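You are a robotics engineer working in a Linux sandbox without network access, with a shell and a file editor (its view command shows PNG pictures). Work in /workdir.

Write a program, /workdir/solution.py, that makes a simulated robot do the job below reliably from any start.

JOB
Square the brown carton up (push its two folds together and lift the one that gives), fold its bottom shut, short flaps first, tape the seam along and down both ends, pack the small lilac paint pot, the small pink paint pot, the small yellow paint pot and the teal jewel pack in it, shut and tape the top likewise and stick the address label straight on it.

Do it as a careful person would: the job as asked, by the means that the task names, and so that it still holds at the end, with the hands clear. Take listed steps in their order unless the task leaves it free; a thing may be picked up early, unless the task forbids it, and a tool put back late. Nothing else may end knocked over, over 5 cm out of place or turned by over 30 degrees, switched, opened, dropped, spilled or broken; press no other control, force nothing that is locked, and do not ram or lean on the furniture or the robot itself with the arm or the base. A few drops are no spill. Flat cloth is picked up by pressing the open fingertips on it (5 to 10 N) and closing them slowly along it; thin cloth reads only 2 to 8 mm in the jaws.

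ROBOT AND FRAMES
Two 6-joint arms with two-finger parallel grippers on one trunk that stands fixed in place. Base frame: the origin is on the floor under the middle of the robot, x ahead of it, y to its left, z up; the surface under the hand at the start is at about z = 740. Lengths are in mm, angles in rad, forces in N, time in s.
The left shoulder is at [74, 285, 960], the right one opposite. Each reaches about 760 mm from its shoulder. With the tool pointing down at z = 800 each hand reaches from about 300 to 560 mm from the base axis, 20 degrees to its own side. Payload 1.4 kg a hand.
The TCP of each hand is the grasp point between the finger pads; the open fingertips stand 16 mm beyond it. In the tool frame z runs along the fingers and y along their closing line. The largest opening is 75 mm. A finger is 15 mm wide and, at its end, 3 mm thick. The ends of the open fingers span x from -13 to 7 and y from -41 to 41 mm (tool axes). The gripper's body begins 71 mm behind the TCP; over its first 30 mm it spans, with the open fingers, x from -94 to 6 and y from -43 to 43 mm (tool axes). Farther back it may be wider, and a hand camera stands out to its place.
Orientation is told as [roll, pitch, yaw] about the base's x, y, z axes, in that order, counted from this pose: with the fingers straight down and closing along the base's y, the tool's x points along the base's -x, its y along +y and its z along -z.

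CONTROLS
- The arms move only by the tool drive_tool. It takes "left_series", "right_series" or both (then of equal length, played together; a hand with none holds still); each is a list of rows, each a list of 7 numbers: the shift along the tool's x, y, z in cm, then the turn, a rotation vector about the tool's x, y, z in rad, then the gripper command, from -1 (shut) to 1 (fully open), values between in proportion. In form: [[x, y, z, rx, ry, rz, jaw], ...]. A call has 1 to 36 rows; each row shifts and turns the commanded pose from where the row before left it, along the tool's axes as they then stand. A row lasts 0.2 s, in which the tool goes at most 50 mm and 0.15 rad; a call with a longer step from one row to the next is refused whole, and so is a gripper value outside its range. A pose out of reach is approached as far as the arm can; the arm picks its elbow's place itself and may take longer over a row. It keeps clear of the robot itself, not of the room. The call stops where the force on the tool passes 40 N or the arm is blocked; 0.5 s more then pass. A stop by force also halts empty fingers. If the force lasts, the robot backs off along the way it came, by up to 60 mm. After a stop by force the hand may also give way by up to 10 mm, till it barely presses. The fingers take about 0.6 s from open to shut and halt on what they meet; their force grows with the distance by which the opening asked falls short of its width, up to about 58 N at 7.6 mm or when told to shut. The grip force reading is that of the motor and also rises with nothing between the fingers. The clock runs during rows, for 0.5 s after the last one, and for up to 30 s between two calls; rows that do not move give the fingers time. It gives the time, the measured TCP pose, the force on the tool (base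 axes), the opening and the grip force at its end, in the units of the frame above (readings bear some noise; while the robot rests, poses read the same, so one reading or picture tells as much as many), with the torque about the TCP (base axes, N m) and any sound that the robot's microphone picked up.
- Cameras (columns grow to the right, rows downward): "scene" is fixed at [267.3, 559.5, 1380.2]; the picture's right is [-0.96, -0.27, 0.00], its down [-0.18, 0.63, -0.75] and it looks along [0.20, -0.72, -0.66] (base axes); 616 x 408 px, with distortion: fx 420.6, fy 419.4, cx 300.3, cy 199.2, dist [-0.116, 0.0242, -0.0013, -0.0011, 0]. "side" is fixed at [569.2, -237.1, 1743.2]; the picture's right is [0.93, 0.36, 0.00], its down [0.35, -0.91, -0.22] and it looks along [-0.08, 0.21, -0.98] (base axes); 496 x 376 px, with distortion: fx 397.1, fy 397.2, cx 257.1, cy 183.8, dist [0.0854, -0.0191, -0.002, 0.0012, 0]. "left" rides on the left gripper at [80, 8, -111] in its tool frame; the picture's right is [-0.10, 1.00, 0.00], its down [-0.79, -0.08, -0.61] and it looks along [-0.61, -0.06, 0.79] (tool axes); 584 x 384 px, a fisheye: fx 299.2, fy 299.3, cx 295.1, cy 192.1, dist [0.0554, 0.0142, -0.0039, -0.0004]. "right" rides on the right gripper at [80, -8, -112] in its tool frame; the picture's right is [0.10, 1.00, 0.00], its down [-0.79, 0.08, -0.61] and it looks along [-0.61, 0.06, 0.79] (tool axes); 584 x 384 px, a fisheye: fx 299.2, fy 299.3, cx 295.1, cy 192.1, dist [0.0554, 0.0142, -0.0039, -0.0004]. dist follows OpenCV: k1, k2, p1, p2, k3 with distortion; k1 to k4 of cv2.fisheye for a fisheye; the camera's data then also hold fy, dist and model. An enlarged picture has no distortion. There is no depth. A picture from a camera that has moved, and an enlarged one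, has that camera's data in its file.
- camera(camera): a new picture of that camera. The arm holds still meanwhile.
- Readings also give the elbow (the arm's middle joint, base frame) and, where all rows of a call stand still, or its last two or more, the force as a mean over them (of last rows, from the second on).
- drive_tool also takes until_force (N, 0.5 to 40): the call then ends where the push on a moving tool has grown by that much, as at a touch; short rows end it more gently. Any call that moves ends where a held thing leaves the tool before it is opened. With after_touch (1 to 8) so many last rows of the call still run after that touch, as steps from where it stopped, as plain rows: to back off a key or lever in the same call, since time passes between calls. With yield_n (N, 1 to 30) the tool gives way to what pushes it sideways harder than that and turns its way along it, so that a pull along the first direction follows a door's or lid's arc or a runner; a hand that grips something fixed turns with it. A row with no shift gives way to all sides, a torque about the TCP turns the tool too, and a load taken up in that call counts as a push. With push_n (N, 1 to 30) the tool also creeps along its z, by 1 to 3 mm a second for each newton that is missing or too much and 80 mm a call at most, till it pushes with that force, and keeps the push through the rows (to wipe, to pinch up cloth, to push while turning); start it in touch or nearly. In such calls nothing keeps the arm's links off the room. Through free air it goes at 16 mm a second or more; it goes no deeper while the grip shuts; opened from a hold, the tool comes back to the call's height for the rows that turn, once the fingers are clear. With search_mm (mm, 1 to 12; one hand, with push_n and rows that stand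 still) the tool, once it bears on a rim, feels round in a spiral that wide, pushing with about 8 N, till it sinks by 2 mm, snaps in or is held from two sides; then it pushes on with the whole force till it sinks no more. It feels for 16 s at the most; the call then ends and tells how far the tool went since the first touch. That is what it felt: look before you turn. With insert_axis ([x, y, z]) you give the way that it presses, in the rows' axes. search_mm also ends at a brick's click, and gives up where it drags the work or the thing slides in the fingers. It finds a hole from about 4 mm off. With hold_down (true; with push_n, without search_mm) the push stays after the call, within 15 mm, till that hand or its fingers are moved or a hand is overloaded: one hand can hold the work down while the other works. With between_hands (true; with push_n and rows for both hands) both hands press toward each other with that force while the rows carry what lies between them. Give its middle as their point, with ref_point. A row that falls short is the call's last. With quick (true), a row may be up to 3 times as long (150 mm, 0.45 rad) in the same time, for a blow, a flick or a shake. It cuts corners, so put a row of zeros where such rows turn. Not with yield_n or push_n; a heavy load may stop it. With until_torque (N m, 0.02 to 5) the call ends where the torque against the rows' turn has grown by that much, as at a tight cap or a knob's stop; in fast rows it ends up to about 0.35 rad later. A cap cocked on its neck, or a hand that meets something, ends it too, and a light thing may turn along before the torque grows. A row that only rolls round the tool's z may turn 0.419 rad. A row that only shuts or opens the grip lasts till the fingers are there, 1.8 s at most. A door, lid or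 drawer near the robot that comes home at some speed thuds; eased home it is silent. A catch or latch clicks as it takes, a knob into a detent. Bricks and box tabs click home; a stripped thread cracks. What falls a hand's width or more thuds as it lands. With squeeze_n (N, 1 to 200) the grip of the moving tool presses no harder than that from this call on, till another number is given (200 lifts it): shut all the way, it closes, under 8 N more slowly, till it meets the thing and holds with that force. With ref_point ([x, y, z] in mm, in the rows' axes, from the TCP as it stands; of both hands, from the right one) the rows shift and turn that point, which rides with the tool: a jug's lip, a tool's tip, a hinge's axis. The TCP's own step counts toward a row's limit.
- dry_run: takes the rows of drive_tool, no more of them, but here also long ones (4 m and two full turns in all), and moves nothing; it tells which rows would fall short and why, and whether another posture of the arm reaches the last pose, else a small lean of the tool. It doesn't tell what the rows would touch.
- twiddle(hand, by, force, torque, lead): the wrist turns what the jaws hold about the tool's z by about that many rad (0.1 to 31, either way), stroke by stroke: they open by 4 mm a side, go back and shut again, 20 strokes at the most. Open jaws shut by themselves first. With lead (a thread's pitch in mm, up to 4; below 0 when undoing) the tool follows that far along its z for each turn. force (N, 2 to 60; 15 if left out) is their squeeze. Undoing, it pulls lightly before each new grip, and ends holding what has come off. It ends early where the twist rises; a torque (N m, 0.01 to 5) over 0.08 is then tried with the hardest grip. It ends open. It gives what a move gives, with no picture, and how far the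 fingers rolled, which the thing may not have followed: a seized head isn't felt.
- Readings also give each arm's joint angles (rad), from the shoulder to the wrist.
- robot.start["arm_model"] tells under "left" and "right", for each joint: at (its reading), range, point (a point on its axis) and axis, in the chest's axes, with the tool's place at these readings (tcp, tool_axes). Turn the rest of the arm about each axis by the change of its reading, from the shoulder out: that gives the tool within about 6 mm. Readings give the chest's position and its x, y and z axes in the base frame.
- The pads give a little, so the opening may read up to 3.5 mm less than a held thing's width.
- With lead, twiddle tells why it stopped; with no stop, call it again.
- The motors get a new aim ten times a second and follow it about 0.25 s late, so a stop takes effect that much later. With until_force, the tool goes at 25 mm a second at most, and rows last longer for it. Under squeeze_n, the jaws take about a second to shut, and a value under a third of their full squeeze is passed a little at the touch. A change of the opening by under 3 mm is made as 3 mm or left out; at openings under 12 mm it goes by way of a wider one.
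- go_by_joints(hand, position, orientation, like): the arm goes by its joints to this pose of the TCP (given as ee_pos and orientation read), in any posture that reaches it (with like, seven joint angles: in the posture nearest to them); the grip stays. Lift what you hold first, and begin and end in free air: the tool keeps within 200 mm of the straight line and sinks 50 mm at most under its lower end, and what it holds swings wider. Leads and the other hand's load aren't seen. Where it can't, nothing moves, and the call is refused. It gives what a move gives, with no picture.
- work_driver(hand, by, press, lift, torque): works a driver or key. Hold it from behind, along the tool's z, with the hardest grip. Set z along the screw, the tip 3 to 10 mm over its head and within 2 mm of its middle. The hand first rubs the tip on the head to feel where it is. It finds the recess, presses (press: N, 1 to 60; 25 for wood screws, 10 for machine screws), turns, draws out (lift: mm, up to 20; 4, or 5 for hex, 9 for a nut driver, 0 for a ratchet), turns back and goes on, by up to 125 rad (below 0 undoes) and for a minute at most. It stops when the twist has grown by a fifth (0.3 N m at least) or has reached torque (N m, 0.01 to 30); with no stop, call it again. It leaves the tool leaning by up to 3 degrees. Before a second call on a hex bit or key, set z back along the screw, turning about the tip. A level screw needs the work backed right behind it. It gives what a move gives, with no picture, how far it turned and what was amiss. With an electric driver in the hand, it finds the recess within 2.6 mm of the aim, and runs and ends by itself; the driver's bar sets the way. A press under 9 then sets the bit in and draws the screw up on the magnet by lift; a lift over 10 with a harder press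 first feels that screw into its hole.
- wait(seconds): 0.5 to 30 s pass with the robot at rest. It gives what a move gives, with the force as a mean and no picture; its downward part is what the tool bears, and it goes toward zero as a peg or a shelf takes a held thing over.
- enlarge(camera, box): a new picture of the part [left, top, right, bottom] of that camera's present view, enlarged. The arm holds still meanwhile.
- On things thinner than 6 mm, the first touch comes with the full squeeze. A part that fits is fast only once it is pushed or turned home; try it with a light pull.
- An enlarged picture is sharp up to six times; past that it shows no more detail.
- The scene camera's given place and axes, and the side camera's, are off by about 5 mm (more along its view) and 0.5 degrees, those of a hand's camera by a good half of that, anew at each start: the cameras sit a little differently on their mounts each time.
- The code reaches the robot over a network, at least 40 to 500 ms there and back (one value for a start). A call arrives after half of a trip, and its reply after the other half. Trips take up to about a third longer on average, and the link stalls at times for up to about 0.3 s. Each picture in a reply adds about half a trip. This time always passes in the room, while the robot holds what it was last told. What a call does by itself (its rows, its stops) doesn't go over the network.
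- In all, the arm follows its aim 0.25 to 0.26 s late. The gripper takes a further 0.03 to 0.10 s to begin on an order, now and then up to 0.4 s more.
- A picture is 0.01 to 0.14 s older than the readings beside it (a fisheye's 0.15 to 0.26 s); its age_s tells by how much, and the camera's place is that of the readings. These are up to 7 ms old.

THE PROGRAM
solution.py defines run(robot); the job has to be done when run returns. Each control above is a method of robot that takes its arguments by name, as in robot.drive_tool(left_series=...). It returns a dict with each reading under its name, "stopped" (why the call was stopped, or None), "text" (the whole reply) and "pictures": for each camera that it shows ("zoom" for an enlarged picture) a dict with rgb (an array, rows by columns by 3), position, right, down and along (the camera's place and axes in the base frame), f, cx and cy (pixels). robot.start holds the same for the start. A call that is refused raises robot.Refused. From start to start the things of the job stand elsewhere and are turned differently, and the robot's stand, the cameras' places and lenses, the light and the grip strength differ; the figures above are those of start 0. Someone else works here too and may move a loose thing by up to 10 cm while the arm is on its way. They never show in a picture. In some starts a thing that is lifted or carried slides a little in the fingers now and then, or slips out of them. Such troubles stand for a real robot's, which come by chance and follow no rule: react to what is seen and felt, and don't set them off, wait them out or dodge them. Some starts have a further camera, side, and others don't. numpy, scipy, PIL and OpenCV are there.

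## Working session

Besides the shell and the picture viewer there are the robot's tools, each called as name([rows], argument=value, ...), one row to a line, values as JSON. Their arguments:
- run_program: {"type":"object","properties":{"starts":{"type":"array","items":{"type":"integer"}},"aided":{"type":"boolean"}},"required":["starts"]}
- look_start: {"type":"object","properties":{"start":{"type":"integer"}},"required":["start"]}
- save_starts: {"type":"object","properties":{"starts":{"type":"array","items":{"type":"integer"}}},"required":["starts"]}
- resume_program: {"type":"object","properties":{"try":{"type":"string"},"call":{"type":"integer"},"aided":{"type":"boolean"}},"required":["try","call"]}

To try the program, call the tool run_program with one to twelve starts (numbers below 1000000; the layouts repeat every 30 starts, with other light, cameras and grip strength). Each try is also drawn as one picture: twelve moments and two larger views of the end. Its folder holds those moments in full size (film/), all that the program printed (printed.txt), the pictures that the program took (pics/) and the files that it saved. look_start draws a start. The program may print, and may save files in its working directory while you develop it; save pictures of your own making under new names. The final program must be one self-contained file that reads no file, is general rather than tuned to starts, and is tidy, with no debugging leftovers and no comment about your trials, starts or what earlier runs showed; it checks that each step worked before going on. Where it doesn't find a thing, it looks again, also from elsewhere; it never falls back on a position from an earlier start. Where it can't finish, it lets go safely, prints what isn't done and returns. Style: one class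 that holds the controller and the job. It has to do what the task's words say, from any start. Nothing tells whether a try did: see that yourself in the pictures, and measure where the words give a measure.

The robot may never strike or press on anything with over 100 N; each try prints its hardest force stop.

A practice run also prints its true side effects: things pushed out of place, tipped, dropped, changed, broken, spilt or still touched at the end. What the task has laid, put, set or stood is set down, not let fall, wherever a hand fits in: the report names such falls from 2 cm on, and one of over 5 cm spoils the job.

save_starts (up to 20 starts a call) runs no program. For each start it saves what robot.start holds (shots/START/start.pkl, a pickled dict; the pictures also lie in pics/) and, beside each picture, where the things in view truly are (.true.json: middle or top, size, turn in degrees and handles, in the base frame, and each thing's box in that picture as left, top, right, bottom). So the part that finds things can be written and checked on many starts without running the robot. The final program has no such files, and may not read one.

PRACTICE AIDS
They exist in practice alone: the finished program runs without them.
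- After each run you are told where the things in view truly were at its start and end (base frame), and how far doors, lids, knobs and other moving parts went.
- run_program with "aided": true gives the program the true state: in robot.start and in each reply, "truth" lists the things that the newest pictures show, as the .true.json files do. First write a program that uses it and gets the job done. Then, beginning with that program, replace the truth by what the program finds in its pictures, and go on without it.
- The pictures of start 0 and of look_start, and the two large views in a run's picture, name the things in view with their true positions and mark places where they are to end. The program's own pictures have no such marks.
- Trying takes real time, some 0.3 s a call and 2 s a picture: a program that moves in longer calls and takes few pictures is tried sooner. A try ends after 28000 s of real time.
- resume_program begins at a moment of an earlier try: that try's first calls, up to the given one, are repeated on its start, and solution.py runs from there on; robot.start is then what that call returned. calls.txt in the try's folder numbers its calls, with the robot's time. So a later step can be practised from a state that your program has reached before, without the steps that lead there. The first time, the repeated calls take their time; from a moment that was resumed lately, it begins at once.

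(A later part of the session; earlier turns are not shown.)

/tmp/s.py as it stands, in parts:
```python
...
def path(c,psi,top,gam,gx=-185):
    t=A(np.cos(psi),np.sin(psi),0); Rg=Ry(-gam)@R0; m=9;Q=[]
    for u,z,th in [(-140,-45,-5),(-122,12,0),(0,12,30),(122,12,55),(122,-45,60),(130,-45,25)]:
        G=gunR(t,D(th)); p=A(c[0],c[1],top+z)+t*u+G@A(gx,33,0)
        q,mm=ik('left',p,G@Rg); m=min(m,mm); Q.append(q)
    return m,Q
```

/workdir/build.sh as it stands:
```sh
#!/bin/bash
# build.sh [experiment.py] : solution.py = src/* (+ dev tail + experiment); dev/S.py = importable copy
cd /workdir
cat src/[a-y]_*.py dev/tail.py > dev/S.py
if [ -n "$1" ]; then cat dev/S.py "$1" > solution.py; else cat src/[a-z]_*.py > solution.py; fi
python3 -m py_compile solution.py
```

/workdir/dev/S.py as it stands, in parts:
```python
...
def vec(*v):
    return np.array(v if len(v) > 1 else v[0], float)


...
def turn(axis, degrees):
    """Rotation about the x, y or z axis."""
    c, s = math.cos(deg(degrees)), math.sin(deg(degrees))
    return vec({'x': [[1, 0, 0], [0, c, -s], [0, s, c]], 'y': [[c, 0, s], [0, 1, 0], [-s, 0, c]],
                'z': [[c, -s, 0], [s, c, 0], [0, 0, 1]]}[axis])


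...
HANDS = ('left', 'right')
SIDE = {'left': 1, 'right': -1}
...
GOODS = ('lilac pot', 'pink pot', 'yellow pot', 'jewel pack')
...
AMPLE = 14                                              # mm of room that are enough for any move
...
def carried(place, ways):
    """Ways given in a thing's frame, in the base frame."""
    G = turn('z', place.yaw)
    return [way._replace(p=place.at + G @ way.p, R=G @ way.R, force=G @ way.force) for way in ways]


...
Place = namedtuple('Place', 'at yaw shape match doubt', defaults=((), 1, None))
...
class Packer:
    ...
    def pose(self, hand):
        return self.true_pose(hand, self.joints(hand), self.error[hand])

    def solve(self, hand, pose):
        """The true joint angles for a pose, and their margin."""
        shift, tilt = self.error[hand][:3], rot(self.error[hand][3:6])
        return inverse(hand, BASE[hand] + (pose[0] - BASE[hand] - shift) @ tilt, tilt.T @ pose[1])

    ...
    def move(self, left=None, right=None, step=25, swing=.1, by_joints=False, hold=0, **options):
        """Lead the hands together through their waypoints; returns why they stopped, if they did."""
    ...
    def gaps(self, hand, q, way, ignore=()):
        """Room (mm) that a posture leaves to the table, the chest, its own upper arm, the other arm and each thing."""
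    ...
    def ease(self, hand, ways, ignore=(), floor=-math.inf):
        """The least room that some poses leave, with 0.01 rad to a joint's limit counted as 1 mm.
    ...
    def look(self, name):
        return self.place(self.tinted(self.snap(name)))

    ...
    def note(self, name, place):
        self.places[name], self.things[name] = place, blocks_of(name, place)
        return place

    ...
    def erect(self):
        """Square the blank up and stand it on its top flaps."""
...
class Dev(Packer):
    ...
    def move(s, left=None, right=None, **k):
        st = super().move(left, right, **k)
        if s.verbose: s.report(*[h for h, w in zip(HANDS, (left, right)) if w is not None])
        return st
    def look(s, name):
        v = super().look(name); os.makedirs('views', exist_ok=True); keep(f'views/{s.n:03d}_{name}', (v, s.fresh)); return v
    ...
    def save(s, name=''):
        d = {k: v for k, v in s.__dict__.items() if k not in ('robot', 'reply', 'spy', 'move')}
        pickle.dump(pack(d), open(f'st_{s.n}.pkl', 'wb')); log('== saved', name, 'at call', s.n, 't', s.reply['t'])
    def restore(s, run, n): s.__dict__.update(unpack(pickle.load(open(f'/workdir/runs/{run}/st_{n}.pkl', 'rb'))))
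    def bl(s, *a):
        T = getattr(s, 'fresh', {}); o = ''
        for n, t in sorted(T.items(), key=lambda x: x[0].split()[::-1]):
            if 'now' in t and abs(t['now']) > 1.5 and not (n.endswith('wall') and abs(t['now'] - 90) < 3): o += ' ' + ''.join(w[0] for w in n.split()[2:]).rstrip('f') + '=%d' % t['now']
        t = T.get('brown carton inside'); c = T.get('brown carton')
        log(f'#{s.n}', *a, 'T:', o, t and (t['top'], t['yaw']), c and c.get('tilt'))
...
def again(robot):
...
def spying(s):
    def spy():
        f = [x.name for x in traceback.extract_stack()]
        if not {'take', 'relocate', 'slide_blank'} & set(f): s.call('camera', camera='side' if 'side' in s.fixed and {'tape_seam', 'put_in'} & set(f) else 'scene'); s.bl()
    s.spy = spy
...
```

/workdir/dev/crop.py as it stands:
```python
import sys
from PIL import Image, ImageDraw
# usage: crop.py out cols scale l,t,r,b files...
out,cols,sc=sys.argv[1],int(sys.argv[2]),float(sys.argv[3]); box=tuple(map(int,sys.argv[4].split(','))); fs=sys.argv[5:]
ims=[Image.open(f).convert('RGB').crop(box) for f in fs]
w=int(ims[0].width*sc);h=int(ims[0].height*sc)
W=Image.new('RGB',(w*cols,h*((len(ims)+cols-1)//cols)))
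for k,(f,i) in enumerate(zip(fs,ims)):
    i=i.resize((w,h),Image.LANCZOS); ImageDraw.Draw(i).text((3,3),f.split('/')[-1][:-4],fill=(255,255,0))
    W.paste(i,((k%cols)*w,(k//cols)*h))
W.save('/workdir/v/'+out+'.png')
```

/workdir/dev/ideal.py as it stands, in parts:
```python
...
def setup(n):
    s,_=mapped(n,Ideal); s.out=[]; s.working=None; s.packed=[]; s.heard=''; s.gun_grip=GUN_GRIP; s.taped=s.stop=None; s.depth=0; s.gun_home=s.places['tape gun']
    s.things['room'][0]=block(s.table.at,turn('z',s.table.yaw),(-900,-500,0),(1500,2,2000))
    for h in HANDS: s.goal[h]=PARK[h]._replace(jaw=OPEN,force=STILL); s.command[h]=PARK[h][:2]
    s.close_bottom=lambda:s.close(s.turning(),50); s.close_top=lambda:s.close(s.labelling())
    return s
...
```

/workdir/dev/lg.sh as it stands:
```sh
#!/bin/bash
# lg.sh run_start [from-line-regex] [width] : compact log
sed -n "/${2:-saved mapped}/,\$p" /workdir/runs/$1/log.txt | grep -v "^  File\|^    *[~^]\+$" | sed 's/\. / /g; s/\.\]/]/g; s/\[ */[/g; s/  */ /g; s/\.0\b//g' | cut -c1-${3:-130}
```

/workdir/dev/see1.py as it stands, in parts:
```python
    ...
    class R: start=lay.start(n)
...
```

View /workdir/v/a.png

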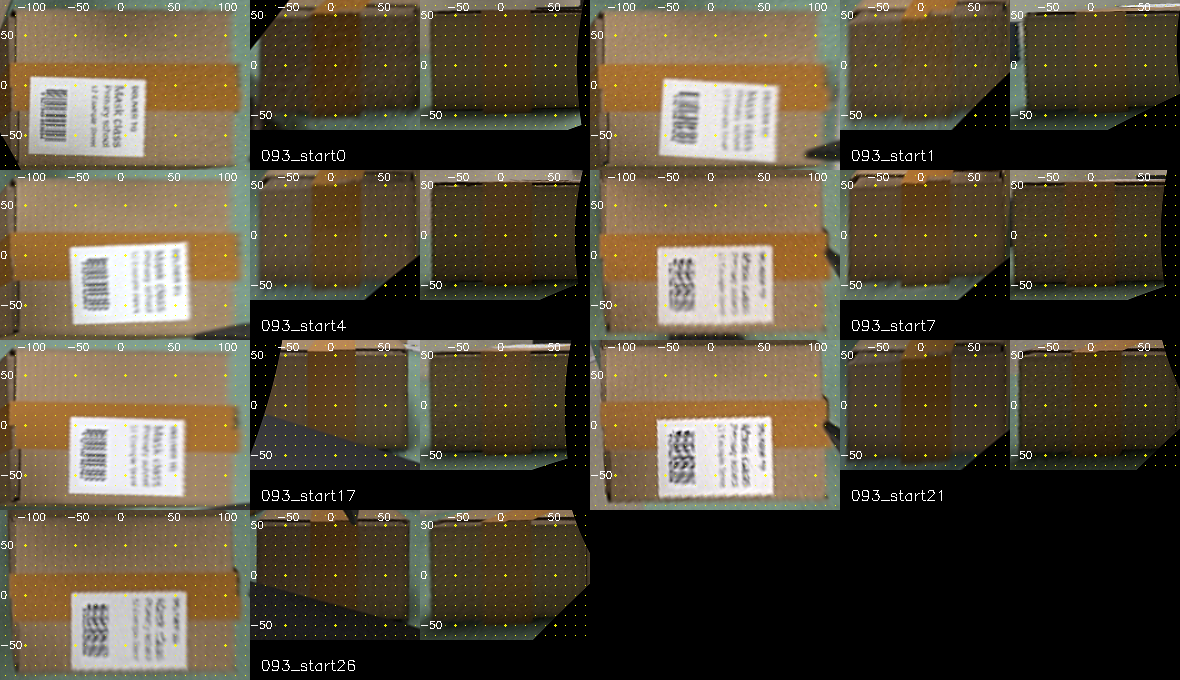

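```bash
cd /workdir; cat src/h_erect.py; dev/lg.sh 093_start2 'saved find' 125 | grep -vE "leg [0-9] r err [^l]*$|saw (yellow|pink|lilac|jewel)" | tail -52
```

```text
    # ------------------------------------------------------------ from the flat blank to a standing carton

    def slide_blank(self, station):
        """Press a fingertip of each hand on the blank and draw it to its place."""
        def sliding(hand, x, azimuth, tilt):
            way = touch((x, 15, 750), aim(azimuth, tilt), -UP)
            ways = towed(way._replace(force=-4 * UP), self.places['blank'], station, 2.5)
            return ([shifted(way, 60 * UP)], [shifted(way, 14 * UP)], [way._replace(force=-4 * UP)], ways,
                    [shifted(ways[-1], 10 * UP, force=STILL), shifted(ways[-1], 60 * UP, force=STILL)])

        place, task = self.places['blank'], {}
        for h, xs in zip(HANDS, ((60, 20), (-190, -150))):
            ahead = bearing((place.at + station.at) / 2 - BASE[h]) - (place.yaw + station.yaw) / 2 + 15 * SIDE[h]
            task[h] = sliding, [(x, ahead + d, tilt) for tilt in (15, 30, 45, 58) for x in xs for d in (0, -25, 25)]
        plan = self.approach('blank', task)
        self.follow(plan, 1, hold=1)
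        self.follow(plan, 2, step=6, hold=1)
        self.follow(plan, 3, step=10, swing=.05, hold=1)
        self.follow(plan, 4, step=15)
        self.note('blank', station)
        self.inspect('blank')

    @staticmethod
    def far_fold(opening):
        """The fold that rises as the blank opens, and the push toward the other fold that keeps it rising."""
        fold = vec(SLACK - LENGTH / 2, 0, TABLE + BOARD) + WIDTH * heading(180 - opening)[[0, 2, 1]]
        return fold, unit(vec(SLACK + LENGTH / 2, 0, TABLE) - fold) * np.interp(opening, (8, 15, 25, 35, 50, 108), (22, 18, 13, 9, 6.5, 5))

    def stopping(self, openings, azimuth, tilt):
        """The left fingertip, leaning away on the table, stops the lower layer at the near fold."""
        def stop(opening, push):
            R = lean(azimuth, -np.interp(opening, (50, 108), (32, 50)), tilt)
            return touch((SLACK + LENGTH / 2 + 5, 0, TABLE + 1.5), R, -UP, (-push, 0, -2 - .07 * push))

        way, last = (stop(a, 0)._replace(force=STILL) for a in (2, openings[-1]))
        return ([shifted(way, vec(8, 0, 60))], [shifted(way, vec(1, 0, 14))], [stop(2, 0), stop(2, 0), stop(2, 4)],
                [stop(a, self.far_fold(a)[1][0]) for a in openings],
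                [last, shifted(last, vec(12, 0, 20)), shifted(last, vec(50, 0, 65))])

    def breaking(self, hand, azimuth, tilt):
        """The shut right fingers overhang the far fold, lift it and push till the layers part."""
        def wedge(opening, push):
            R = lean(azimuth, -6 - .1 * opening, tilt)
            return Way(self.far_fold(opening)[0] + BOARD * UP - R @ vec(1.5, 5.5, 4), R, 0, vec(push))

        rising = (9, 10, 15, 25, 35, 50, 65)
        if hand == 'left':
            legs = self.stopping((2, *rising), azimuth, tilt)
            first = legs[3][0]
            legs[3][:2] = [first._replace(force=first.force * share) for share in (.4, self.effort)]
            return legs
        way = wedge(2, STILL)
        return ([shifted(way, vec(-22, 0, 60))], [shifted(way, vec(-20, 0, 14))],
                [shifted(way, vec(-18, 0, 1)), wedge(2, (1, 0, -1)), wedge(2, (5, 0, -1))],
                [wedge(9, self.far_fold(9)[1] * .4)] + [wedge(a, self.far_fold(a)[1] * (self.effort if a == 9 else 1)) for a in rising],
                [wedge(48, (2, 0, -1)), wedge(36, STILL), shifted(wedge(30, STILL), vec(-20, 0, 15)), shifted(wedge(30, STILL), vec(-30, 0, 60))])

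    def squaring(self, hand, azimuth, tilt):
        """The open right fingers straddle the far fold and take it over, beyond square."""
        R, now = lean(azimuth, 22, tilt), self.places['blank'].shape[0]

        def cradle(opening, force=STILL):
            fold = self.far_fold(opening)[0] + BOARD * UP
            return touch(fold + vec(-BOARD + 19 / math.tan(deg(max(opening, 90))), 0, -19) + 25 * R[:, 1], R, -UP, force, 50)

        now = now if now > 12 else 25
        openings = np.linspace(now + 6, 108, 7)
        if hand == 'left':
            return self.stopping(openings, azimuth, tilt)
        way, square = cradle(now), cradle(90)
        return ([shifted(way, vec(-24, 0, 60))], [shifted(way, vec(-22, 0, 20))],
                [shifted(way, vec(-20, 0, 3)), cradle(now, (1, 0, -1)), cradle(now, (4, 0, -1))],
                [cradle(a, self.far_fold(a)[1] - 2 * UP) for a in openings], [cradle(108, (1, 0, -11))] * 3,
                [cradle(a, (1.5, 0, -push)) for a, push in ((118, 10), (126, 9), (131, 8))],
                [cradle(a, (0, 0, -2)) for a in (122, 108, 95)] + [shifted(square, vec(x, 0, z)) for x, z in ((-10, 6), (-45, 12), (-75, 50))])

    def open_blank(self, task, expected):
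        """Push the blank's folds together; returns the angle at which it stays."""
        plan = self.approach('blank', task)
        self.follow(plan, 1, step=15)
        self.settle(*HANDS)
        self.follow(plan, 2, step=5, hold=1)
        self.follow(plan, 3, step=6)
        self.follow(plan, 4, step=12)
        if len(plan['right']) > 5:
            self.note('blank', self.places['blank']._replace(shape=(108,)))
            self.stand_by('left')
            self.follow(plan, 5, ['right'], step=6)
            for _ in range(2):
                self.call('wait', seconds=30)
            self.follow(plan, 6, ['right'], step=8)
        self.note('blank', self.places['blank']._replace(shape=(expected,)))
        return self.inspect('blank').shape[0]

    def tipping(self, hand, azimuth, tilt):
        """Pinched near its bottom flaps and lifted, the tube swings down onto its top flaps."""
        side, opening = SIDE[hand], max(self.places['blank'].shape[0], 80)
        R, inward = lean(azimuth, -42 * side, tilt), vec(-side, 0, 0)

        def pinch(y, z, gap=0, force=4.6 * self.effort):
            return touch((side * (113.5 + gap) - 25 / math.tan(deg(opening)), y, z), R, inward, force * inward)

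        rising = (37, 800), (37, 840), (37, 880), (37, 900), (15, 903), (-10, 904), (-35, 901)
        return ([pinch(37, 860, 55, 0)], [pinch(37, 772, 22, 0), pinch(37, 768, 12, 0)], [pinch(37, 768)],
                [pinch(*point) for point in rising], [pinch(-35, 901, 0, 0), pinch(-35, 905, 45, 0)])

    def tip_up(self, task):
        """Stand the tube up; False if it is still lying."""
        plan = self.approach('blank', task)
        self.follow(plan, 1, step=15)
        self.settle(*HANDS)
        self.follow(plan, 2, step=4, hold=2)
        self.follow(plan, 3, step=9, hold=2)
        self.follow(plan, 4, step=12)
        lying = self.places['blank']
        standing = Place(lying.at + turn('z', lying.yaw) @ vec(-2, -85, 0), lying.yaw, (RIM['bottom'], 180 - lying.shape[0], 0, 0, 0, 0))
        return self.tell_apart({'blank': lying, 'carton': standing}) == 'carton'

    def erect(self):
        """Square the blank up and stand it on its top flaps."""
        def gripping(hand, azimuth, tilt):
            R, out = lean(azimuth, -42 * SIDE[hand], tilt), vec(SIDE[hand], 0, 0)
            return out @ R[:, 0] < -.17 and beside(R, out)

        stops = [(-90 + d, tilt) for tilt in (5, 20, 30) for d in (0, -20, 20)]
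        pinches = [(-90 + d, tilt) for tilt in (20, 30, 10, 0, 40, -10) for d in (0, -6, 6, -12, 12, -19, 19)]
        breaking = {'left': (self.breaking, stops), 'right': (self.breaking, [(-90, tilt) for tilt in (12, 22, 32, 42)])}
        squaring = {'left': (self.squaring, stops), 'right': (self.squaring, [(-90, tilt) for tilt in (15, 25, 35, 45, 5)])}
        tipping = {h: (self.tipping, [style for style in pinches if gripping(h, *style)]) for h in HANDS}
        ideal = Place(vec(*WORK, 0) + vec(0, 10 + 2 * self.table.yaw, 0), 95 + self.table.yaw / 2)
        feet = np.c_[np.vstack([lattice((-95, 95), (-105, 105)), [(-170, 0)]]), np.zeros(5)]
        line_up = functools.partial(self.position, 'blank', self.slide_blank, ideal, range(-24, 25, 8), [breaking, squaring, tipping], feet)
        for k in range(9):
            if 'carton' in self.places:
                return
            if self.places['blank'].shape[0] < 13 or (self.places['blank'].shape[0] < 35 and
                                                      self.rehearse('blank', self.places['blank'], [squaring, tipping])[0] < 0):
                line_up()
                if k == 0:
                    self.gather()
            opening = self.places['blank'].shape[0]
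            if opening > 76:
                done = self.tip_up(tipping)
            else:
                done = self.open_blank(*((breaking, 25) if opening < 13 else (squaring, 85))) > 13
            self.effort = 1.1 if done else min(self.effort + .15, 1.4)
        raise Trouble('the carton does not square up')

#75 T: bw=178 lw=2 rw=2 ([369, -87, 818], -66) 0
#76 leg 1 l err [-4 3 -2] F [1 0 2] w0 r err [-3 -1 1] F [0 -1 1] w0 
#77 T: bw=178 lw=2 rw=2 ([369, -87, 818], -66) 0
#80 leg 2 l err [-0 -0 1] F [-6 7 6] w0 r err [1 -5 1] F [7 -6 1] w0 
#81 T: bw=178 lw=2 rw=2 ([367, -84, 819], -66) 0
#83 leg 3 l err [-0 -0 1] F [-2 6 6] w0 r err [-4 1 6] F [1 -5 3] w0 
#84 T: bw=110 lw=69 rw=69 ([369, -83, 819], -67) 0
#85 leg 4 l err [-3 -0 -4] F [4 -3 -2] w0 r err [0 1 -4] F [-1 1 -2] w0 
#86 T: bw=157 lw=22 rw=22 ([360, -73, 818], -66) 0
#86 t170 >> inspect blank
#92 saw blank (395 -60 113°) [21] m0.81 err [-4.7 -5.3] -0.6°
#92 T: bw=157 lw=22 ([360, -73, 818], -66) 0
#92 t177 > open_blank 85
#97 saw blank (398 -61 113°) [22] m0.84 err [-2.1 -5.5] -0.7°
#97 T: bw=157 lw=22 rw=22 ([360, -73, 818], -66) 0
#98 leg 1 l err [-3 1 -2] F [-1 2 2] w0 r err [-3 -1 3] F [0 -1 1] w51 
#99 T: bw=157 lw=22 rw=22 ([360, -73, 818], -66) 0
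#102 leg 2 l err [-5 4 1] F [-8 7 13] w0 r err [-8 3 -6] F [5 -5 0] w51 
#103 T: bw=161 lw=18 rw=18 ([356, -63, 818], -66) 0
#105 leg 3 l err [-5 4 0] F [-4 5 8] w0 r err [-5 1 -5] F [5 -1 3] w49 
#106 T: bw=62 lw=118 rw=118 ([365, -81, 822], -64) 2
#107 leg 4 l err [-0 0 1] F [0 -2 -4] w0 r err [-7 -1 -11] F [1 1 5] w49 
#108 T: bw=60 lw=119 rw=119 ([365, -88, 818], -65) 0
#111 T: bw=45 lw=135 rw=135 ([361, -84, 818], -71) 0
#115 T: ([365, -77, 818], -69) 0
#115 t281 >> inspect blank
#121 saw blank (401 -65 111°) [92] m0.73 err [-5.1 -4.4] -0.4°
#121 T: ([365, -77, 818], -69) 0
#121 t287 > tip_up
#127 saw blank (401 -67 110°) [94] m0.79 err [-4.9 -5.7] -0.6°
#127 T: ([365, -77, 818], -69) 0
#128 leg 1 l err [-0 1 -0] F [-1 3 3] w0 r err [-4 1 2] F [1 -1 1] w0 
#129 T: ([365, -77, 818], -69) 0
#131 leg 2 l err [3 1 3] F [-6 10 4] w0 r err [3 -5 -2] F [6 -8 -1] w0 
#132 T: bw=94 lw=86 rw=86 ([367, -78, 818], -69) 0
#133 leg 3 l err [3 -16 12] F [-5 2 -0] w0 r err [-15 14 5] F [-6 -0 -1] w0 
#134 T: bw=126 lw=54 rw=54 ([411, -1, 876], -70) 25
#135 leg 4 l err [1 -2 -1] F [4 -2 -0] w0 r err [0 -1 2] F [-7 1 -1] w0 
#136 T: bw=107 lw=73 rw=73 None 0
#136 saw blank (401 -67 110°) [94] m0.79 err [-39.9 -53.7] 6.4°
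#136 T: bw=107 lw=73 rw=73 None 0
#148 saw blank (436 -15 104°) [71] m0.80 err [-5.1 -2.4] 0.3°
#148 T: bw=107 lw=73 rw=73 ([398, -24, 818], -76) 0
#148 t331 > open_blank 85
!! TROUBLE square the carton up Trouble('the left hand cannot get at the blank') [('erect', 1705), ('open_blank', 1639), ('ap
#148 t331 > withdraw
#151 t346 > open_blank 85
!! TROUBLE square the carton up Trouble('the left hand cannot get at the blank') [('erect', 1705), ('open_blank', 1639), ('ap
#151 t346 > withdraw
#152 t348 > open_blank 85
!! TROUBLE square the carton up Trouble('the left hand cannot get at the blank') [('erect', 1705), ('open_blank', 1639), ('ap
#152 t348 > withdraw
```

```bash
cd /workdir; cat dev/at.py | head -20 | cut -c1-200; python3 dev/at.py 093_start2 a 3 1.6 130,30,450,260 129 132 134 136; dev/lg.sh 093_start26 'saved find' 125 | sed -n '1,/saved square/p' | grep -E "T: .*=|> (open_blank|tip_up|slide_blank|withdraw)|saw blank|!!|leg 3" | grep -vE "T: bw=178" | awk '/ T: /{sub(/ T: /," "); sub(/bw=[0-9]+ /,""); sub(/rw=[0-9]+ /,""); if($2 $3 $4 $5==p) next; p=$2 $3 $4 $5} {print}' | cut -c1-105 | head -100
```

```text
"""at.py run out cols scale l,t,r,b call... : pictures taken by these calls"""
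import sys,re,os,subprocess
run=sys.argv[1]; calls=[l.split() for l in open(f'/workdir/runs/{run}/calls.txt') if l[0].isdigit()]
pics=sorted((f for f in os.listdir(f'/workdir/runs/{run}/pics') if f.endswith('png') and not f.startswith('000')),key=lambda f:int(f.split('_')[0]))
shots=[int(c[0]) for c in calls if c[3] in('camera','enlarge')][-len(pics):]; m=dict(zip(shots,pics))
fs=[f'/workdir/runs/{run}/pics/'+m[int(c)] for c in sys.argv[6:]]
subprocess.run(['python3','/workdir/dev/crop.py',*sys.argv[2:6],*fs])
#47 leg 3 r err [0 -0 -2] F [-0 0 -3] w44 
#55 leg 3 r err [-1 1 -2] F [-0 -0 -2] w56 
#72 leg 3 r err [-4 3 -2] F [-1 -0 -3] w45 
#79 leg 3 r err [-0 0 -2] F [-1 0 -3] w56 
#79 t135 > slide_blank (400 31 87°)
#85 saw blank (530 59 80°) [1] m0.92 err [-0.9 0.2] 0.5°
#88 leg 3 l err [1 1 2] F [6 -1 4] w0 r err [4 1 5] F [6 2 5] w0 
#95 saw blank (414 39 88°) [1] m0.91 err [0.2 0.3] 0.5°
#95 t158 > slide_blank (400 31 87°)
#101 saw blank (414 42 87°) [2] m0.90 err [0.4 2.6] -0.4°
#104 leg 3 l err [0 6 1] F [5 1 6] w0 r err [3 -0 4] F [5 2 5] w0 
#111 saw blank (405 33 87°) [1] m0.91 err [-0.4 0.9] 1.1°
#111 t176 > open_blank 25
#117 saw blank (405 32 87°) [1] m0.87 err [-0 0.4] 0.6°
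#125 leg 3 l err [3 -4 1] F [-2 3 3] w0 r err [-2 7 7] F [-6 -8 5] w0 
#126 lw=70 ([361, 40, 819], -94) 0
#128 lw=22 ([362, 52, 818], -95) 0
#134 saw blank (406 49 86°) [22] m0.89 err [-0.4 1.2] 0.9°
#134 t210 > slide_blank (400 31 87°)
#140 saw blank (405 49 86°) [22] m0.85 err [-0.9 0.6] 0.6°
#143 leg 3 l err [-3 9 1] F [-3 8 8] w0 r err [-1 2 4] F [3 4 8] w0 
#150 saw blank (409 32 84°) [1] m0.89 err [0.3 0 ] 0.8°
#150 lw=2 ([365, 37, 818], -97) 0
#150 t229 > slide_blank (400 31 87°)
#156 saw blank (410 34 83°) [2] m0.90 err [0.7 2.4] -0.3°
#159 leg 3 l err [-6 1 1] F [5 -2 6] w0 r err [-2 -2 4] F [-6 1 10] w0 
#166 saw blank (402 33 88°) [1] m0.92 err [0.2 0.9] 1°
#166 t248 > open_blank 25
#172 saw blank (402 33 88°) [1] m0.88 err [-0.3 1.4] 0.7°
#178 lw=2 ([358, 45, 818], -93) 0
#180 leg 3 l err [3 0 1] F [-0 5 4] w0 r err [2 11 7] F [-5 -7 3] w0 
#181 lw=70 ([358, 44, 819], -93) 0
#183 lw=22 ([357, 51, 818], -95) 0
#189 saw blank (401 49 86°) [22] m0.89 err [-1.2 0.6] 1.1°
#189 t281 > slide_blank (400 31 87°)
#195 saw blank (401 48 86°) [22] m0.84 err [-1.5 0.2] 0.6°
#198 leg 3 l err [-4 4 2] F [-4 6 8] w0 r err [-1 -3 4] F [4 5 6] w1 
#205 saw blank (406 33 85°) [1] m0.91 err [-0.5 0.2] 1.1°
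#205 lw=2 ([361, 37, 818], -96) 0
#205 t300 > slide_blank (400 31 87°)
#211 saw blank (406 34 84°) [1] m0.88 err [-0.5 1.4] 0.1°
#214 leg 3 l err [-6 6 1] F [4 -0 6] w0 r err [-2 -2 4] F [-2 2 11] w0 
#221 saw blank (401 33 88°) [1] m0.91 err [-0.3 -0.1] 0.7°
#221 t319 > open_blank 25
#227 saw blank (400 33 88°) [1] m0.84 err [-1.1 0.2] 0.7°
#233 lw=2 ([357, 44, 818], -93) 0
#235 leg 3 l err [1 -1 1] F [-1 4 4] w0 r err [-0 9 6] F [-5 -8 4] w0 
#236 lw=69 ([357, 43, 819], -93) 0
#238 lw=21 ([357, 53, 818], -94) 0
#244 saw blank (401 50 86°) [21] m0.84 err [-0.5 0.3] 0.5°
#244 t352 > slide_blank (400 31 87°)
#250 saw blank (400 51 86°) [22] m0.82 err [-0.7 0.6] 0.2°
#253 leg 3 l err [-2 3 1] F [-3 6 6] w0 r err [1 -1 4] F [3 5 7] w0 
#260 saw blank (411 30 82°) [1] m0.87 err [0.6 1.4] 0.4°
#260 lw=2 ([366, 36, 818], -98) 0
#260 t371 > slide_blank (400 31 87°)
#266 saw blank (410 32 82°) [2] m0.88 err [0.1 2.5] -0.5°
#269 leg 3 l err [-10 5 1] F [5 -1 6] w0 r err [3 -5 4] F [-6 -0 8] w0 
#276 saw blank (398 35 90°) [1] m0.91 err [-0.7 0.3] 0.8°
#276 t390 > open_blank 25
#282 saw blank (399 36 89°) [1] m0.87 err [-0.2 0.9] -0.1°
#288 lw=2 ([355, 44, 819], -91) 0
#290 leg 3 l err [2 -0 1] F [-4 5 4] w0 r err [-0 5 6] F [-6 -9 4] w0 
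#291 lw=69 ([359, 43, 820], -93) 1
#293 lw=21 ([357, 51, 818], -93) 0
#299 saw blank (402 49 87°) [21] m0.88 err [-0.3 0.9] 0.4°
#299 t423 > slide_blank (400 31 87°)
#305 saw blank (401 49 87°) [21] m0.83 err [-0.9 0.7] 0.1°
#308 leg 3 l err [-3 -0 2] F [-3 7 7] w0 r err [0 -1 4] F [2 4 8] w0 
#315 saw blank (410 30 83°) [1] m0.91 err [0.1 0.4] 0.7°
#315 lw=2 ([366, 36, 818], -98) 0
#315 t442 > slide_blank (400 31 87°)
#321 saw blank (410 32 82°) [2] m0.89 err [0.3 1.5] -0.4°
#324 leg 3 l err [-12 5 1] F [5 -0 5] w0 r err [3 -4 4] F [-6 -1 8] w0 
#331 saw blank (398 36 90°) [1] m0.90 err [0.1 -0.3] 1°
#331 t461 > open_blank 25
#337 saw blank (397 36 89°) [2] m0.89 err [-0.5 -0.3] 0.4°
#343 lw=2 ([354, 42, 818], -91) 0
#345 leg 3 l err [5 -1 1] F [-4 5 6] w0 r err [0 6 6] F [-5 -9 5] w0 
#346 lw=69 ([358, 42, 820], -93) 1
#348 lw=21 ([356, 52, 818], -93) 0
#354 saw blank (400 50 88°) [21] m0.89 err [0.4 0.8] 0.9°
#354 t495 > slide_blank (400 31 87°)
#360 saw blank (399 51 87°) [21] m0.81 err [-0.8 2.3] 0°
#363 leg 3 l err [1 -1 3] F [-4 7 5] w0 r err [2 -6 3] F [2 5 7] w0 
#370 saw blank (411 30 81°) [1] m0.89 err [-0.5 0.5] 1.4°
#370 lw=2 ([368, 37, 818], -100) 0
#370 t514 > slide_blank (400 31 87°)
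#376 saw blank (412 32 80°) [2] m0.90 err [-0.1 2.2] 0.4°
#379 leg 3 l err [-11 5 1] F [4 -0 6] w0 r err [7 -2 4] F [-6 -1 6] w0 
#386 saw blank (399 35 90°) [1] m0.90 err [-0.2 0 ] 0.7°
#386 t533 > open_blank 25
#392 saw blank (399 35 89°) [1] m0.91 err [0.1 0.5] -0.1°
#398 lw=2 ([355, 42, 818], -91) 0
#400 leg 3 l err [6 -1 1] F [-4 4 4] w0 r err [1 4 6] F [-6 -8 3] w0 
#401 lw=69 ([361, 42, 820], -93) 1
#403 lw=21 ([356, 51, 818], -93) 0
#409 saw blank (400 49 88°) [21] m0.86 err [-0.6 0.5] 0.9°
#409 t566 > slide_blank (400 31 87°)
#415 saw blank (400 49 88°) [21] m0.80 err [-1.3 0.2] 0.9°
```

View /workdir/v/a.png

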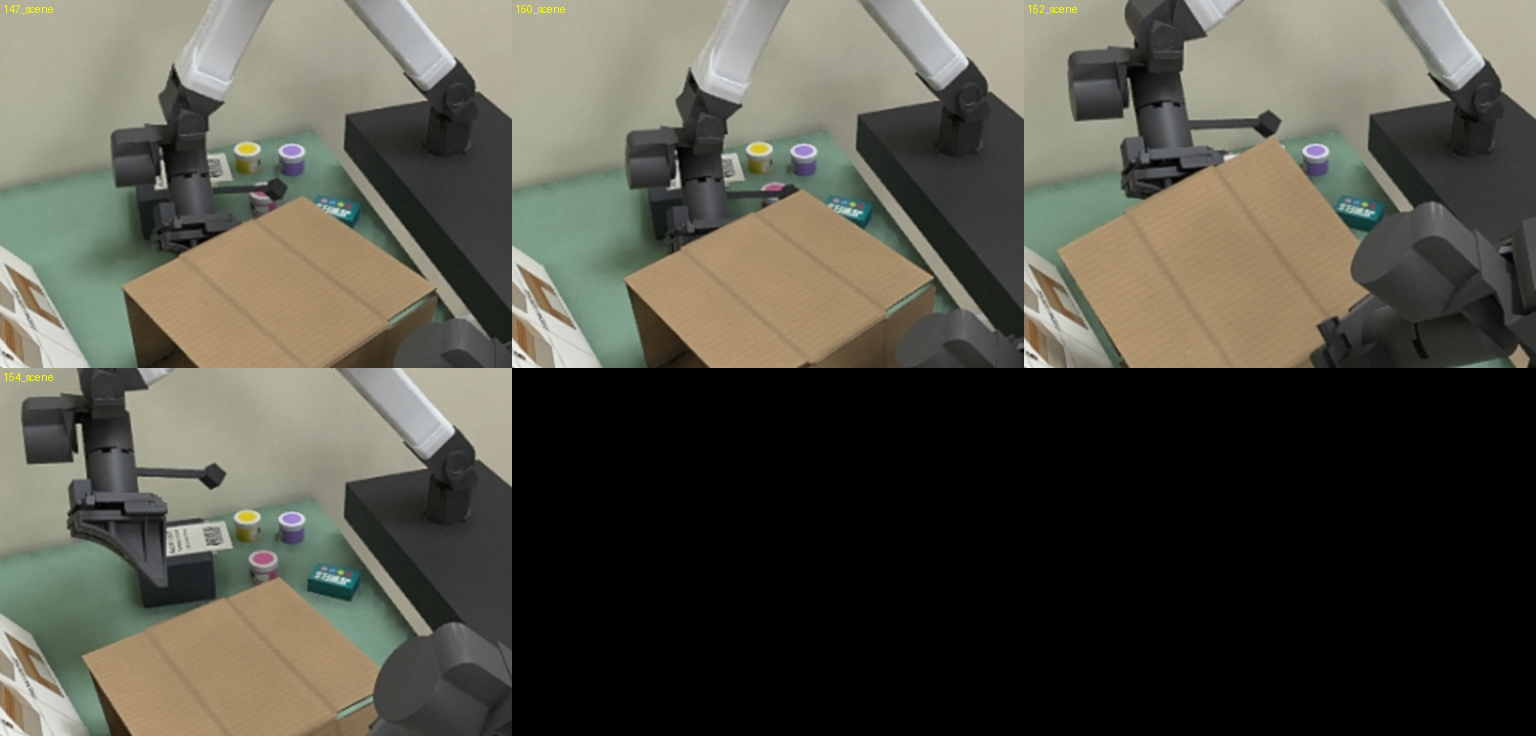

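```bash
cd /workdir; for r in 079_start2 093_start{0,1,4,7,17,21,26}; do echo -n "$r: "; dev/lg.sh $r 'tip_up' 100 | sed -n '1,/leg 4/p' | grep -E "saw blank|leg 3|T: " | sed -n '1p;6,7p' | sed 's/m0.*//; s/ F \[[^]]*\] w0//g; s/^#[0-9]* //' | tr '\n' ' '; echo; done; ls runs/093_start{2,26}/st_*; cd v; cat > g7.py <<'EOF'
import sys; sys.path.insert(0,'../dev')
from ideal import *
def tasks(s):
    got={}
    def pos(name,mover,ideal,swings,tasks,feet): got['t']=tasks; got['ideal']=ideal; raise KeyError
    s.position=pos; p=s.places['blank']; s.places['blank']=p._replace(shape=(1,))
    try: s.erect()
    except KeyError: pass
    s.places['blank']=p; return got['t']
if __name__=='__main__':
  for run,pl in (('093_start2',(401,-67,110,92)),('093_start26',(401,49,86,22)),('093_start26',(401,33,88,1))):
    s=setup(2); s.restore(run,min(int(re.findall(r'st_(\d+)',f)[0]) for f in glob.glob(f'../runs/{run}/st_*'))); s.out=[]
    for g in GOODS: s.things.pop(g)
    s.note('blank',Place(vec(*pl[:2],0),pl[2],(pl[3],))); c=s.places['blank']
    names=['table','chest','shoulder','arm']+[n for n,bs in s.things.items() if n!='blank' for _ in bs]
    for tn,t in zip(('break','square','tip'),tasks(s)):
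        for h,(rec,sty) in t.items():
            best=(-999,)
            for st in sty:
                W=sum([carried(c,l) for l in rec(h,*st)],[]); v=s.ease(h,W,('blank','table',*HANDS))
                if v>best[0]: G=np.min([s.gaps(h,s.solve(h,w)[0],w,('blank','table',*HANDS)) for w in W],0); best=(v,st,names[G.argmin()],round(G.min()),round(100*min(s.solve(h,w)[1] for w in W)),'grip %.2f'%(SIDE[h]*rec(h,*st)[2][0].R[0,0]))
                if v>=AMPLE: break
            print(run,pl,tn,h,'%.0f'%best[0],*best[1:])
  print([ (h,t[h][1]) for t in tasks(s)[2:] for h in HANDS])
EOF
OMP_NUM_THREADS=1 python3 g7.py; grep -n -A6 "^def beside\|^def lean\|^def touch" ../src/*.py | cut -d- -f3- | cut -c1-170
```

```text
079_start2: 
093_start0: saw blank (405 35 86°) [93]  T: bw=75 lw=104 rw=104 ([501, 21, 917], -96) 85 
093_start1: saw blank (398 -8 86°) [94]  T: bw=78 lw=101 rw=101 ([497, -22, 914], -96) 88 
093_start4: saw blank (412 98 111°) [93]  T: bw=95 lw=84 rw=84 ([500, 133, 914], -69) 88 
093_start7: saw blank (379 90 97°) [93]  T: bw=79 lw=100 rw=100 ([483, 88, 918], -86) 84 
093_start17: saw blank (410 -12 84°) [92]  T: bw=87 lw=93 rw=93 ([497, -22, 914], -97) 87 
093_start21: saw blank (401 95 107°) [93]  T: ([495, 120, 916], -74) 86 
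093_start26: saw blank (400 31 81°) [93]  T: bw=81 lw=98 rw=98 ([490, 11, 914], -102) 88 
runs/093_start2/st_30.pkl
runs/093_start26/st_1051.pkl
runs/093_start26/st_1091.pkl
runs/093_start26/st_1128.pkl
runs/093_start26/st_1211.pkl
runs/093_start26/st_1370.pkl
runs/093_start26/st_1415.pkl
runs/093_start26/st_1450.pkl
runs/093_start26/st_30.pkl
runs/093_start26/st_567.pkl
runs/093_start26/st_603.pkl
runs/093_start26/st_665.pkl
runs/093_start26/st_808.pkl
runs/093_start26/st_834.pkl
runs/093_start26/st_891.pkl
093_start2 (401, -67, 110, 92) break left 15 (-110, 5) tape gun 15 90 grip 0.30
093_start2 (401, -67, 110, 92) break right 20 (-90, 12) label 20 68 grip 0.02
093_start2 (401, -67, 110, 92) square left 6 (-70, 30) tape gun 6 18 grip -0.55
093_start2 (401, -67, 110, 92) square right 38 (-90, 15) chest 55 38 grip -0.10
093_start2 (401, -67, 110, 92) tip left 11 (-84, 10) chest 11 43 grip -0.22
093_start2 (401, -67, 110, 92) tip right 46 (-90, 20) table 53 46 grip -0.23
093_start26 (401, 49, 86, 22) break left 16 (-110, 5) tape gun 16 46 grip 0.30
093_start26 (401, 49, 86, 22) break right 28 (-90, 12) table 28 48 grip 0.02
093_start26 (401, 49, 86, 22) square left -2 (-110, 5) tape gun -2 23 grip 0.30
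093_start26 (401, 49, 86, 22) square right 59 (-90, 15) chest 59 78 grip -0.10
093_start26 (401, 49, 86, 22) tip left 14 (-71, 10) tape gun 14 65 grip -0.43
093_start26 (401, 49, 86, 22) tip right 50 (-90, 20) chest 50 57 grip -0.23
093_start26 (401, 33, 88, 1) break left 16 (-90, 5) tape gun 16 89 grip -0.05
093_start26 (401, 33, 88, 1) break right 28 (-90, 12) table 28 51 grip 0.02
093_start26 (401, 33, 88, 1) square left 13 (-110, 5) tape gun 13 34 grip 0.30
093_start26 (401, 33, 88, 1) square right 59 (-90, 15) chest 59 75 grip -0.10
093_start26 (401, 33, 88, 1) tip left 17 (-90, 20) tape gun 17 65 grip -0.23
093_start26 (401, 33, 88, 1) tip right 53 (-90, 20) table 53 59 grip -0.23
[('left', [(-90, 20), (-84, 20), (-78, 20), (-90, 30), (-96, 30), (-84, 30), (-84, 10), (-78, 10), (-71, 10), (-78, 0), (-71, 0), (-90, 40), (-96, 40), (-102, 40), (-71, -10)]), ('right', [(-90, 20), (-96, 20), (-102, 20), (-90, 30), (-96, 30), (-84, 30), (-96, 10), (-102, 10), (-109, 10), (-102, 0), (-109, 0), (-90, 40), (-84, 40), (-78, 40), (-109, -10)])]
../src/a_math.py:75:def lean(azimuth, sideways, tilt):
    """Like aim(), with the fingers also leaning to the left of the azimuth."""
    return turn('z', azimuth) @ turn('x', sideways) @ aim(0, tilt)


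# ---------------------------------------------------------------- the arms


../src/b_const.py:37:def touch(point, R, toward, force=STILL, jaw=0):
    """The way whose fingertip bears on a face at the point, coming at it along toward."""
    weight = np.exp(TIP_CORNERS @ (toward @ R) / 1.5)
    return Way(vec(point) - R @ (weight @ TIP_CORNERS / weight.sum()), R, jaw, vec(force))


def shifted(way, shift, **changes):

../src/b_const.py:66:def beside(R, out):
    """Whether a shut hand with its fingertip on a wall keeps clear of that wall."""
    spheres = gripper(0)
    points = (spheres[:, :3] - 16 * UP) @ R.T
    return (points @ out - spheres[:, 3] + 7 > .12 * norm(points)).all()
```

```bash
cd /workdir; cat > x/e3.py <<'EOF'
def run(robot):
    s = again(robot); spying(s); s.verbose = False
    f = Dev.follow
    def follow(plan, leg, hands=HANDS, **k):
        if leg == 3 and 'tip_up' in [x.name for x in traceback.extract_stack()]:
            a = {h: plan[h][2][0] for h in HANDS}; G = turn('z', s.places['blank'].yaw)
            for i in range(7):
                for share in ((.33, .67, 1) if i < 3 else (1,)):
                    s.move(**{h: plan[h][3][i]._replace(p=a[h].p + (plan[h][3][i].p - a[h].p) * share) for h in HANDS}, step=9)
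                    s.look('scene'); t = s.fresh.get('brown carton') or {}
                    s.bl(*[f'{h[0]} {((s.pose(h)[0] - s.goal[h].p) @ G).round()} F {(vec(s.reply[h + "_ft_force"]) @ G).round()} nx {SIDE[h] * G[:, 0] @ s.pose(h)[1][:, 0]:.2f}' for h in HANDS], t.get('centre'))
                a = {h: plan[h][3][i] for h in HANDS}
            raise KeyError
        return f(s, plan, leg, hands, **k)
    s.follow = follow
    t = Dev.tip_up
    def tip_up(task):
        d = {k: s.__dict__.pop(k) for k in ('follow', 'tip_up')}; s.save('squared'); s.__dict__.update(d); return t(s, task)
    s.tip_up = tip_up
    with contextlib.suppress(KeyError): s.erect()
EOF
./build.sh x/e3.py
```

```text
(no output)
```

resume_program(try="093_start2", call=30, aided=true)

```text
start 2: the program crashed; ended at 665 s after 374 calls; force stops 0; side effects: none; picture: runs/094_start2/film.png
truly, at the start (base frame, mm): brown carton middle [393.0, 5.0, 742.0], turned -90.0 degrees; small lilac paint pot middle [235.0, -481.0, 759.0], turned 37.0 degrees; brown carton inside top [348.0, 5.0, 818.0], turned -90.0 degrees; small pink paint pot middle [315.0, -388.0, 759.0], turned 103.0 degrees; small yellow paint pot middle [335.0, -298.0, 759.0], turned -67.0 degrees; teal jewel pack middle [221.0, -327.0, 753.0], turned -42.0 degrees; address label middle [416.0, -423.0, 815.0], turned -96.0 degrees; brown carton front bottom flap middle [304.0, 5.0, 742.0], turned to 0.0 degrees (shut 90.0, open 0.0); brown carton left bottom flap middle [308.0, 40.0, 748.0], turned to 0.0 degrees (shut 90.0, open 0.0); label feeder middle [442.0, -426.0, 777.0], turned -96.0 degrees; brown carton back bottom flap middle [304.0, -145.0, 751.0], turned to 0.0 degrees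 (shut 90.0, open 0.0); brown carton left wall middle [393.0, 40.0, 748.0], turned to 2.0 degrees (shut 90.0, open 0.0); brown carton right bottom flap middle [308.0, -180.0, 744.0], turned to -0.0 degrees (shut 90.0, open 0.0); brown carton back wall middle [393.0, -145.0, 751.0], turned to 178.0 degrees (shut 90.0, open 0.0); brown carton right wall middle [393.0, -180.0, 744.0], turned to 2.0 degrees (shut 90.0, open 0.0); brown carton left top flap middle [478.0, 40.0, 748.0], turned to 0.0 degrees (shut 90.0, open 0.0)
truly, at the end (base frame, mm): brown carton middle [404.0, -49.0, 742.0], turned -70.0 degrees; small lilac paint pot middle [235.0, -481.0, 759.0], turned 37.0 degrees; brown carton inside top [362.0, -64.0, 818.0], turned -70.0 degrees; small pink paint pot middle [315.0, -388.0, 759.0], turned 103.0 degrees; small yellow paint pot middle [304.0, -512.0, 759.0], turned -110.0 degrees; teal jewel pack middle [221.0, -327.0, 753.0], turned -42.0 degrees; address label middle [416.0, -423.0, 815.0], turned -96.0 degrees; brown carton back bottom flap middle [367.0, -211.0, 799.0], turned to 0.0 degrees (shut 90.0, open 0.0); brown carton left bottom flap middle [311.0, -39.0, 772.0], turned to 0.0 degrees (shut 90.0, open 0.0); brown carton left wall middle [391.0, -11.0, 772.0], turned to 21.0 degrees (shut 90.0, open 0.0); brown carton right bottom flap middle [385.0, -248.0, 769.0], turned to -0.0 degrees (shut 90.0, open 0.0); brown carton front bottom flap middle [320.0, -79.0, 742.0], turned to 0.0 degrees (shut 90.0, open 0.0); brown carton left top flap middle [471.0, 17.0, 772.0], turned to 0.0 degrees (shut 90.0, open 0.0); brown carton back wall middle [451.0, -181.0, 799.0], turned to 159.0 degrees (shut 90.0, open 0.0); brown carton front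 top flap middle [488.0, -20.0, 742.0], turned to 0.0 degrees (shut 90.0, open 0.0); red tape gun middle [367.0, 210.0, 769.0], turned 8.0 degrees
truly, parts that move: brown carton front bottom flap turns from 90 (shut) to 0 (open) degrees: 0 at the start, 0 to 0 on the way, 0 at the end; brown carton left bottom flap turns from 90 (shut) to 0 (open) degrees: 0 at the start, 0 to 0 on the way, 0 at the end; brown carton back bottom flap turns from 90 (shut) to 0 (open) degrees: 0 at the start, 0 to 0 on the way, 0 at the end; brown carton left wall turns from 90 (shut) to 0 (open) degrees: 2 at the start, 2 to 71.1 on the way, 21 at the end; brown carton right bottom flap turns from 90 (shut) to 0 (open) degrees: -0 at the start, -0 to -0 on the way, -0 at the end; brown carton back wall turns from 90 (shut) to 0 (open) degrees: 178 at the start, 108.9 to 178 on the way, 159 at the end; brown carton right wall turns from 90 (shut) to 0 (open) degrees: 2 at the start, 2 to 71.1 on the way, 21 at the end; brown carton left top flap turns from 90 (shut) to 0 (open) degrees: 0 at the start, 0 to 0 on the way, 0 at the end
Traceback (most recent call last):
  File "solution.py", line 2603, in run
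    with contextlib.suppress(KeyError): s.erect()
                                        ~~~~~~~^^
  File "solution.py", line 1707, in erect
    raise Trouble('the carton does not square up')
<run_path>.Trouble: the carton does not square up
```

```bash
cd /workdir; dev/lg.sh 094_start2 'saved squared' 175
```

```text
(no output)
```

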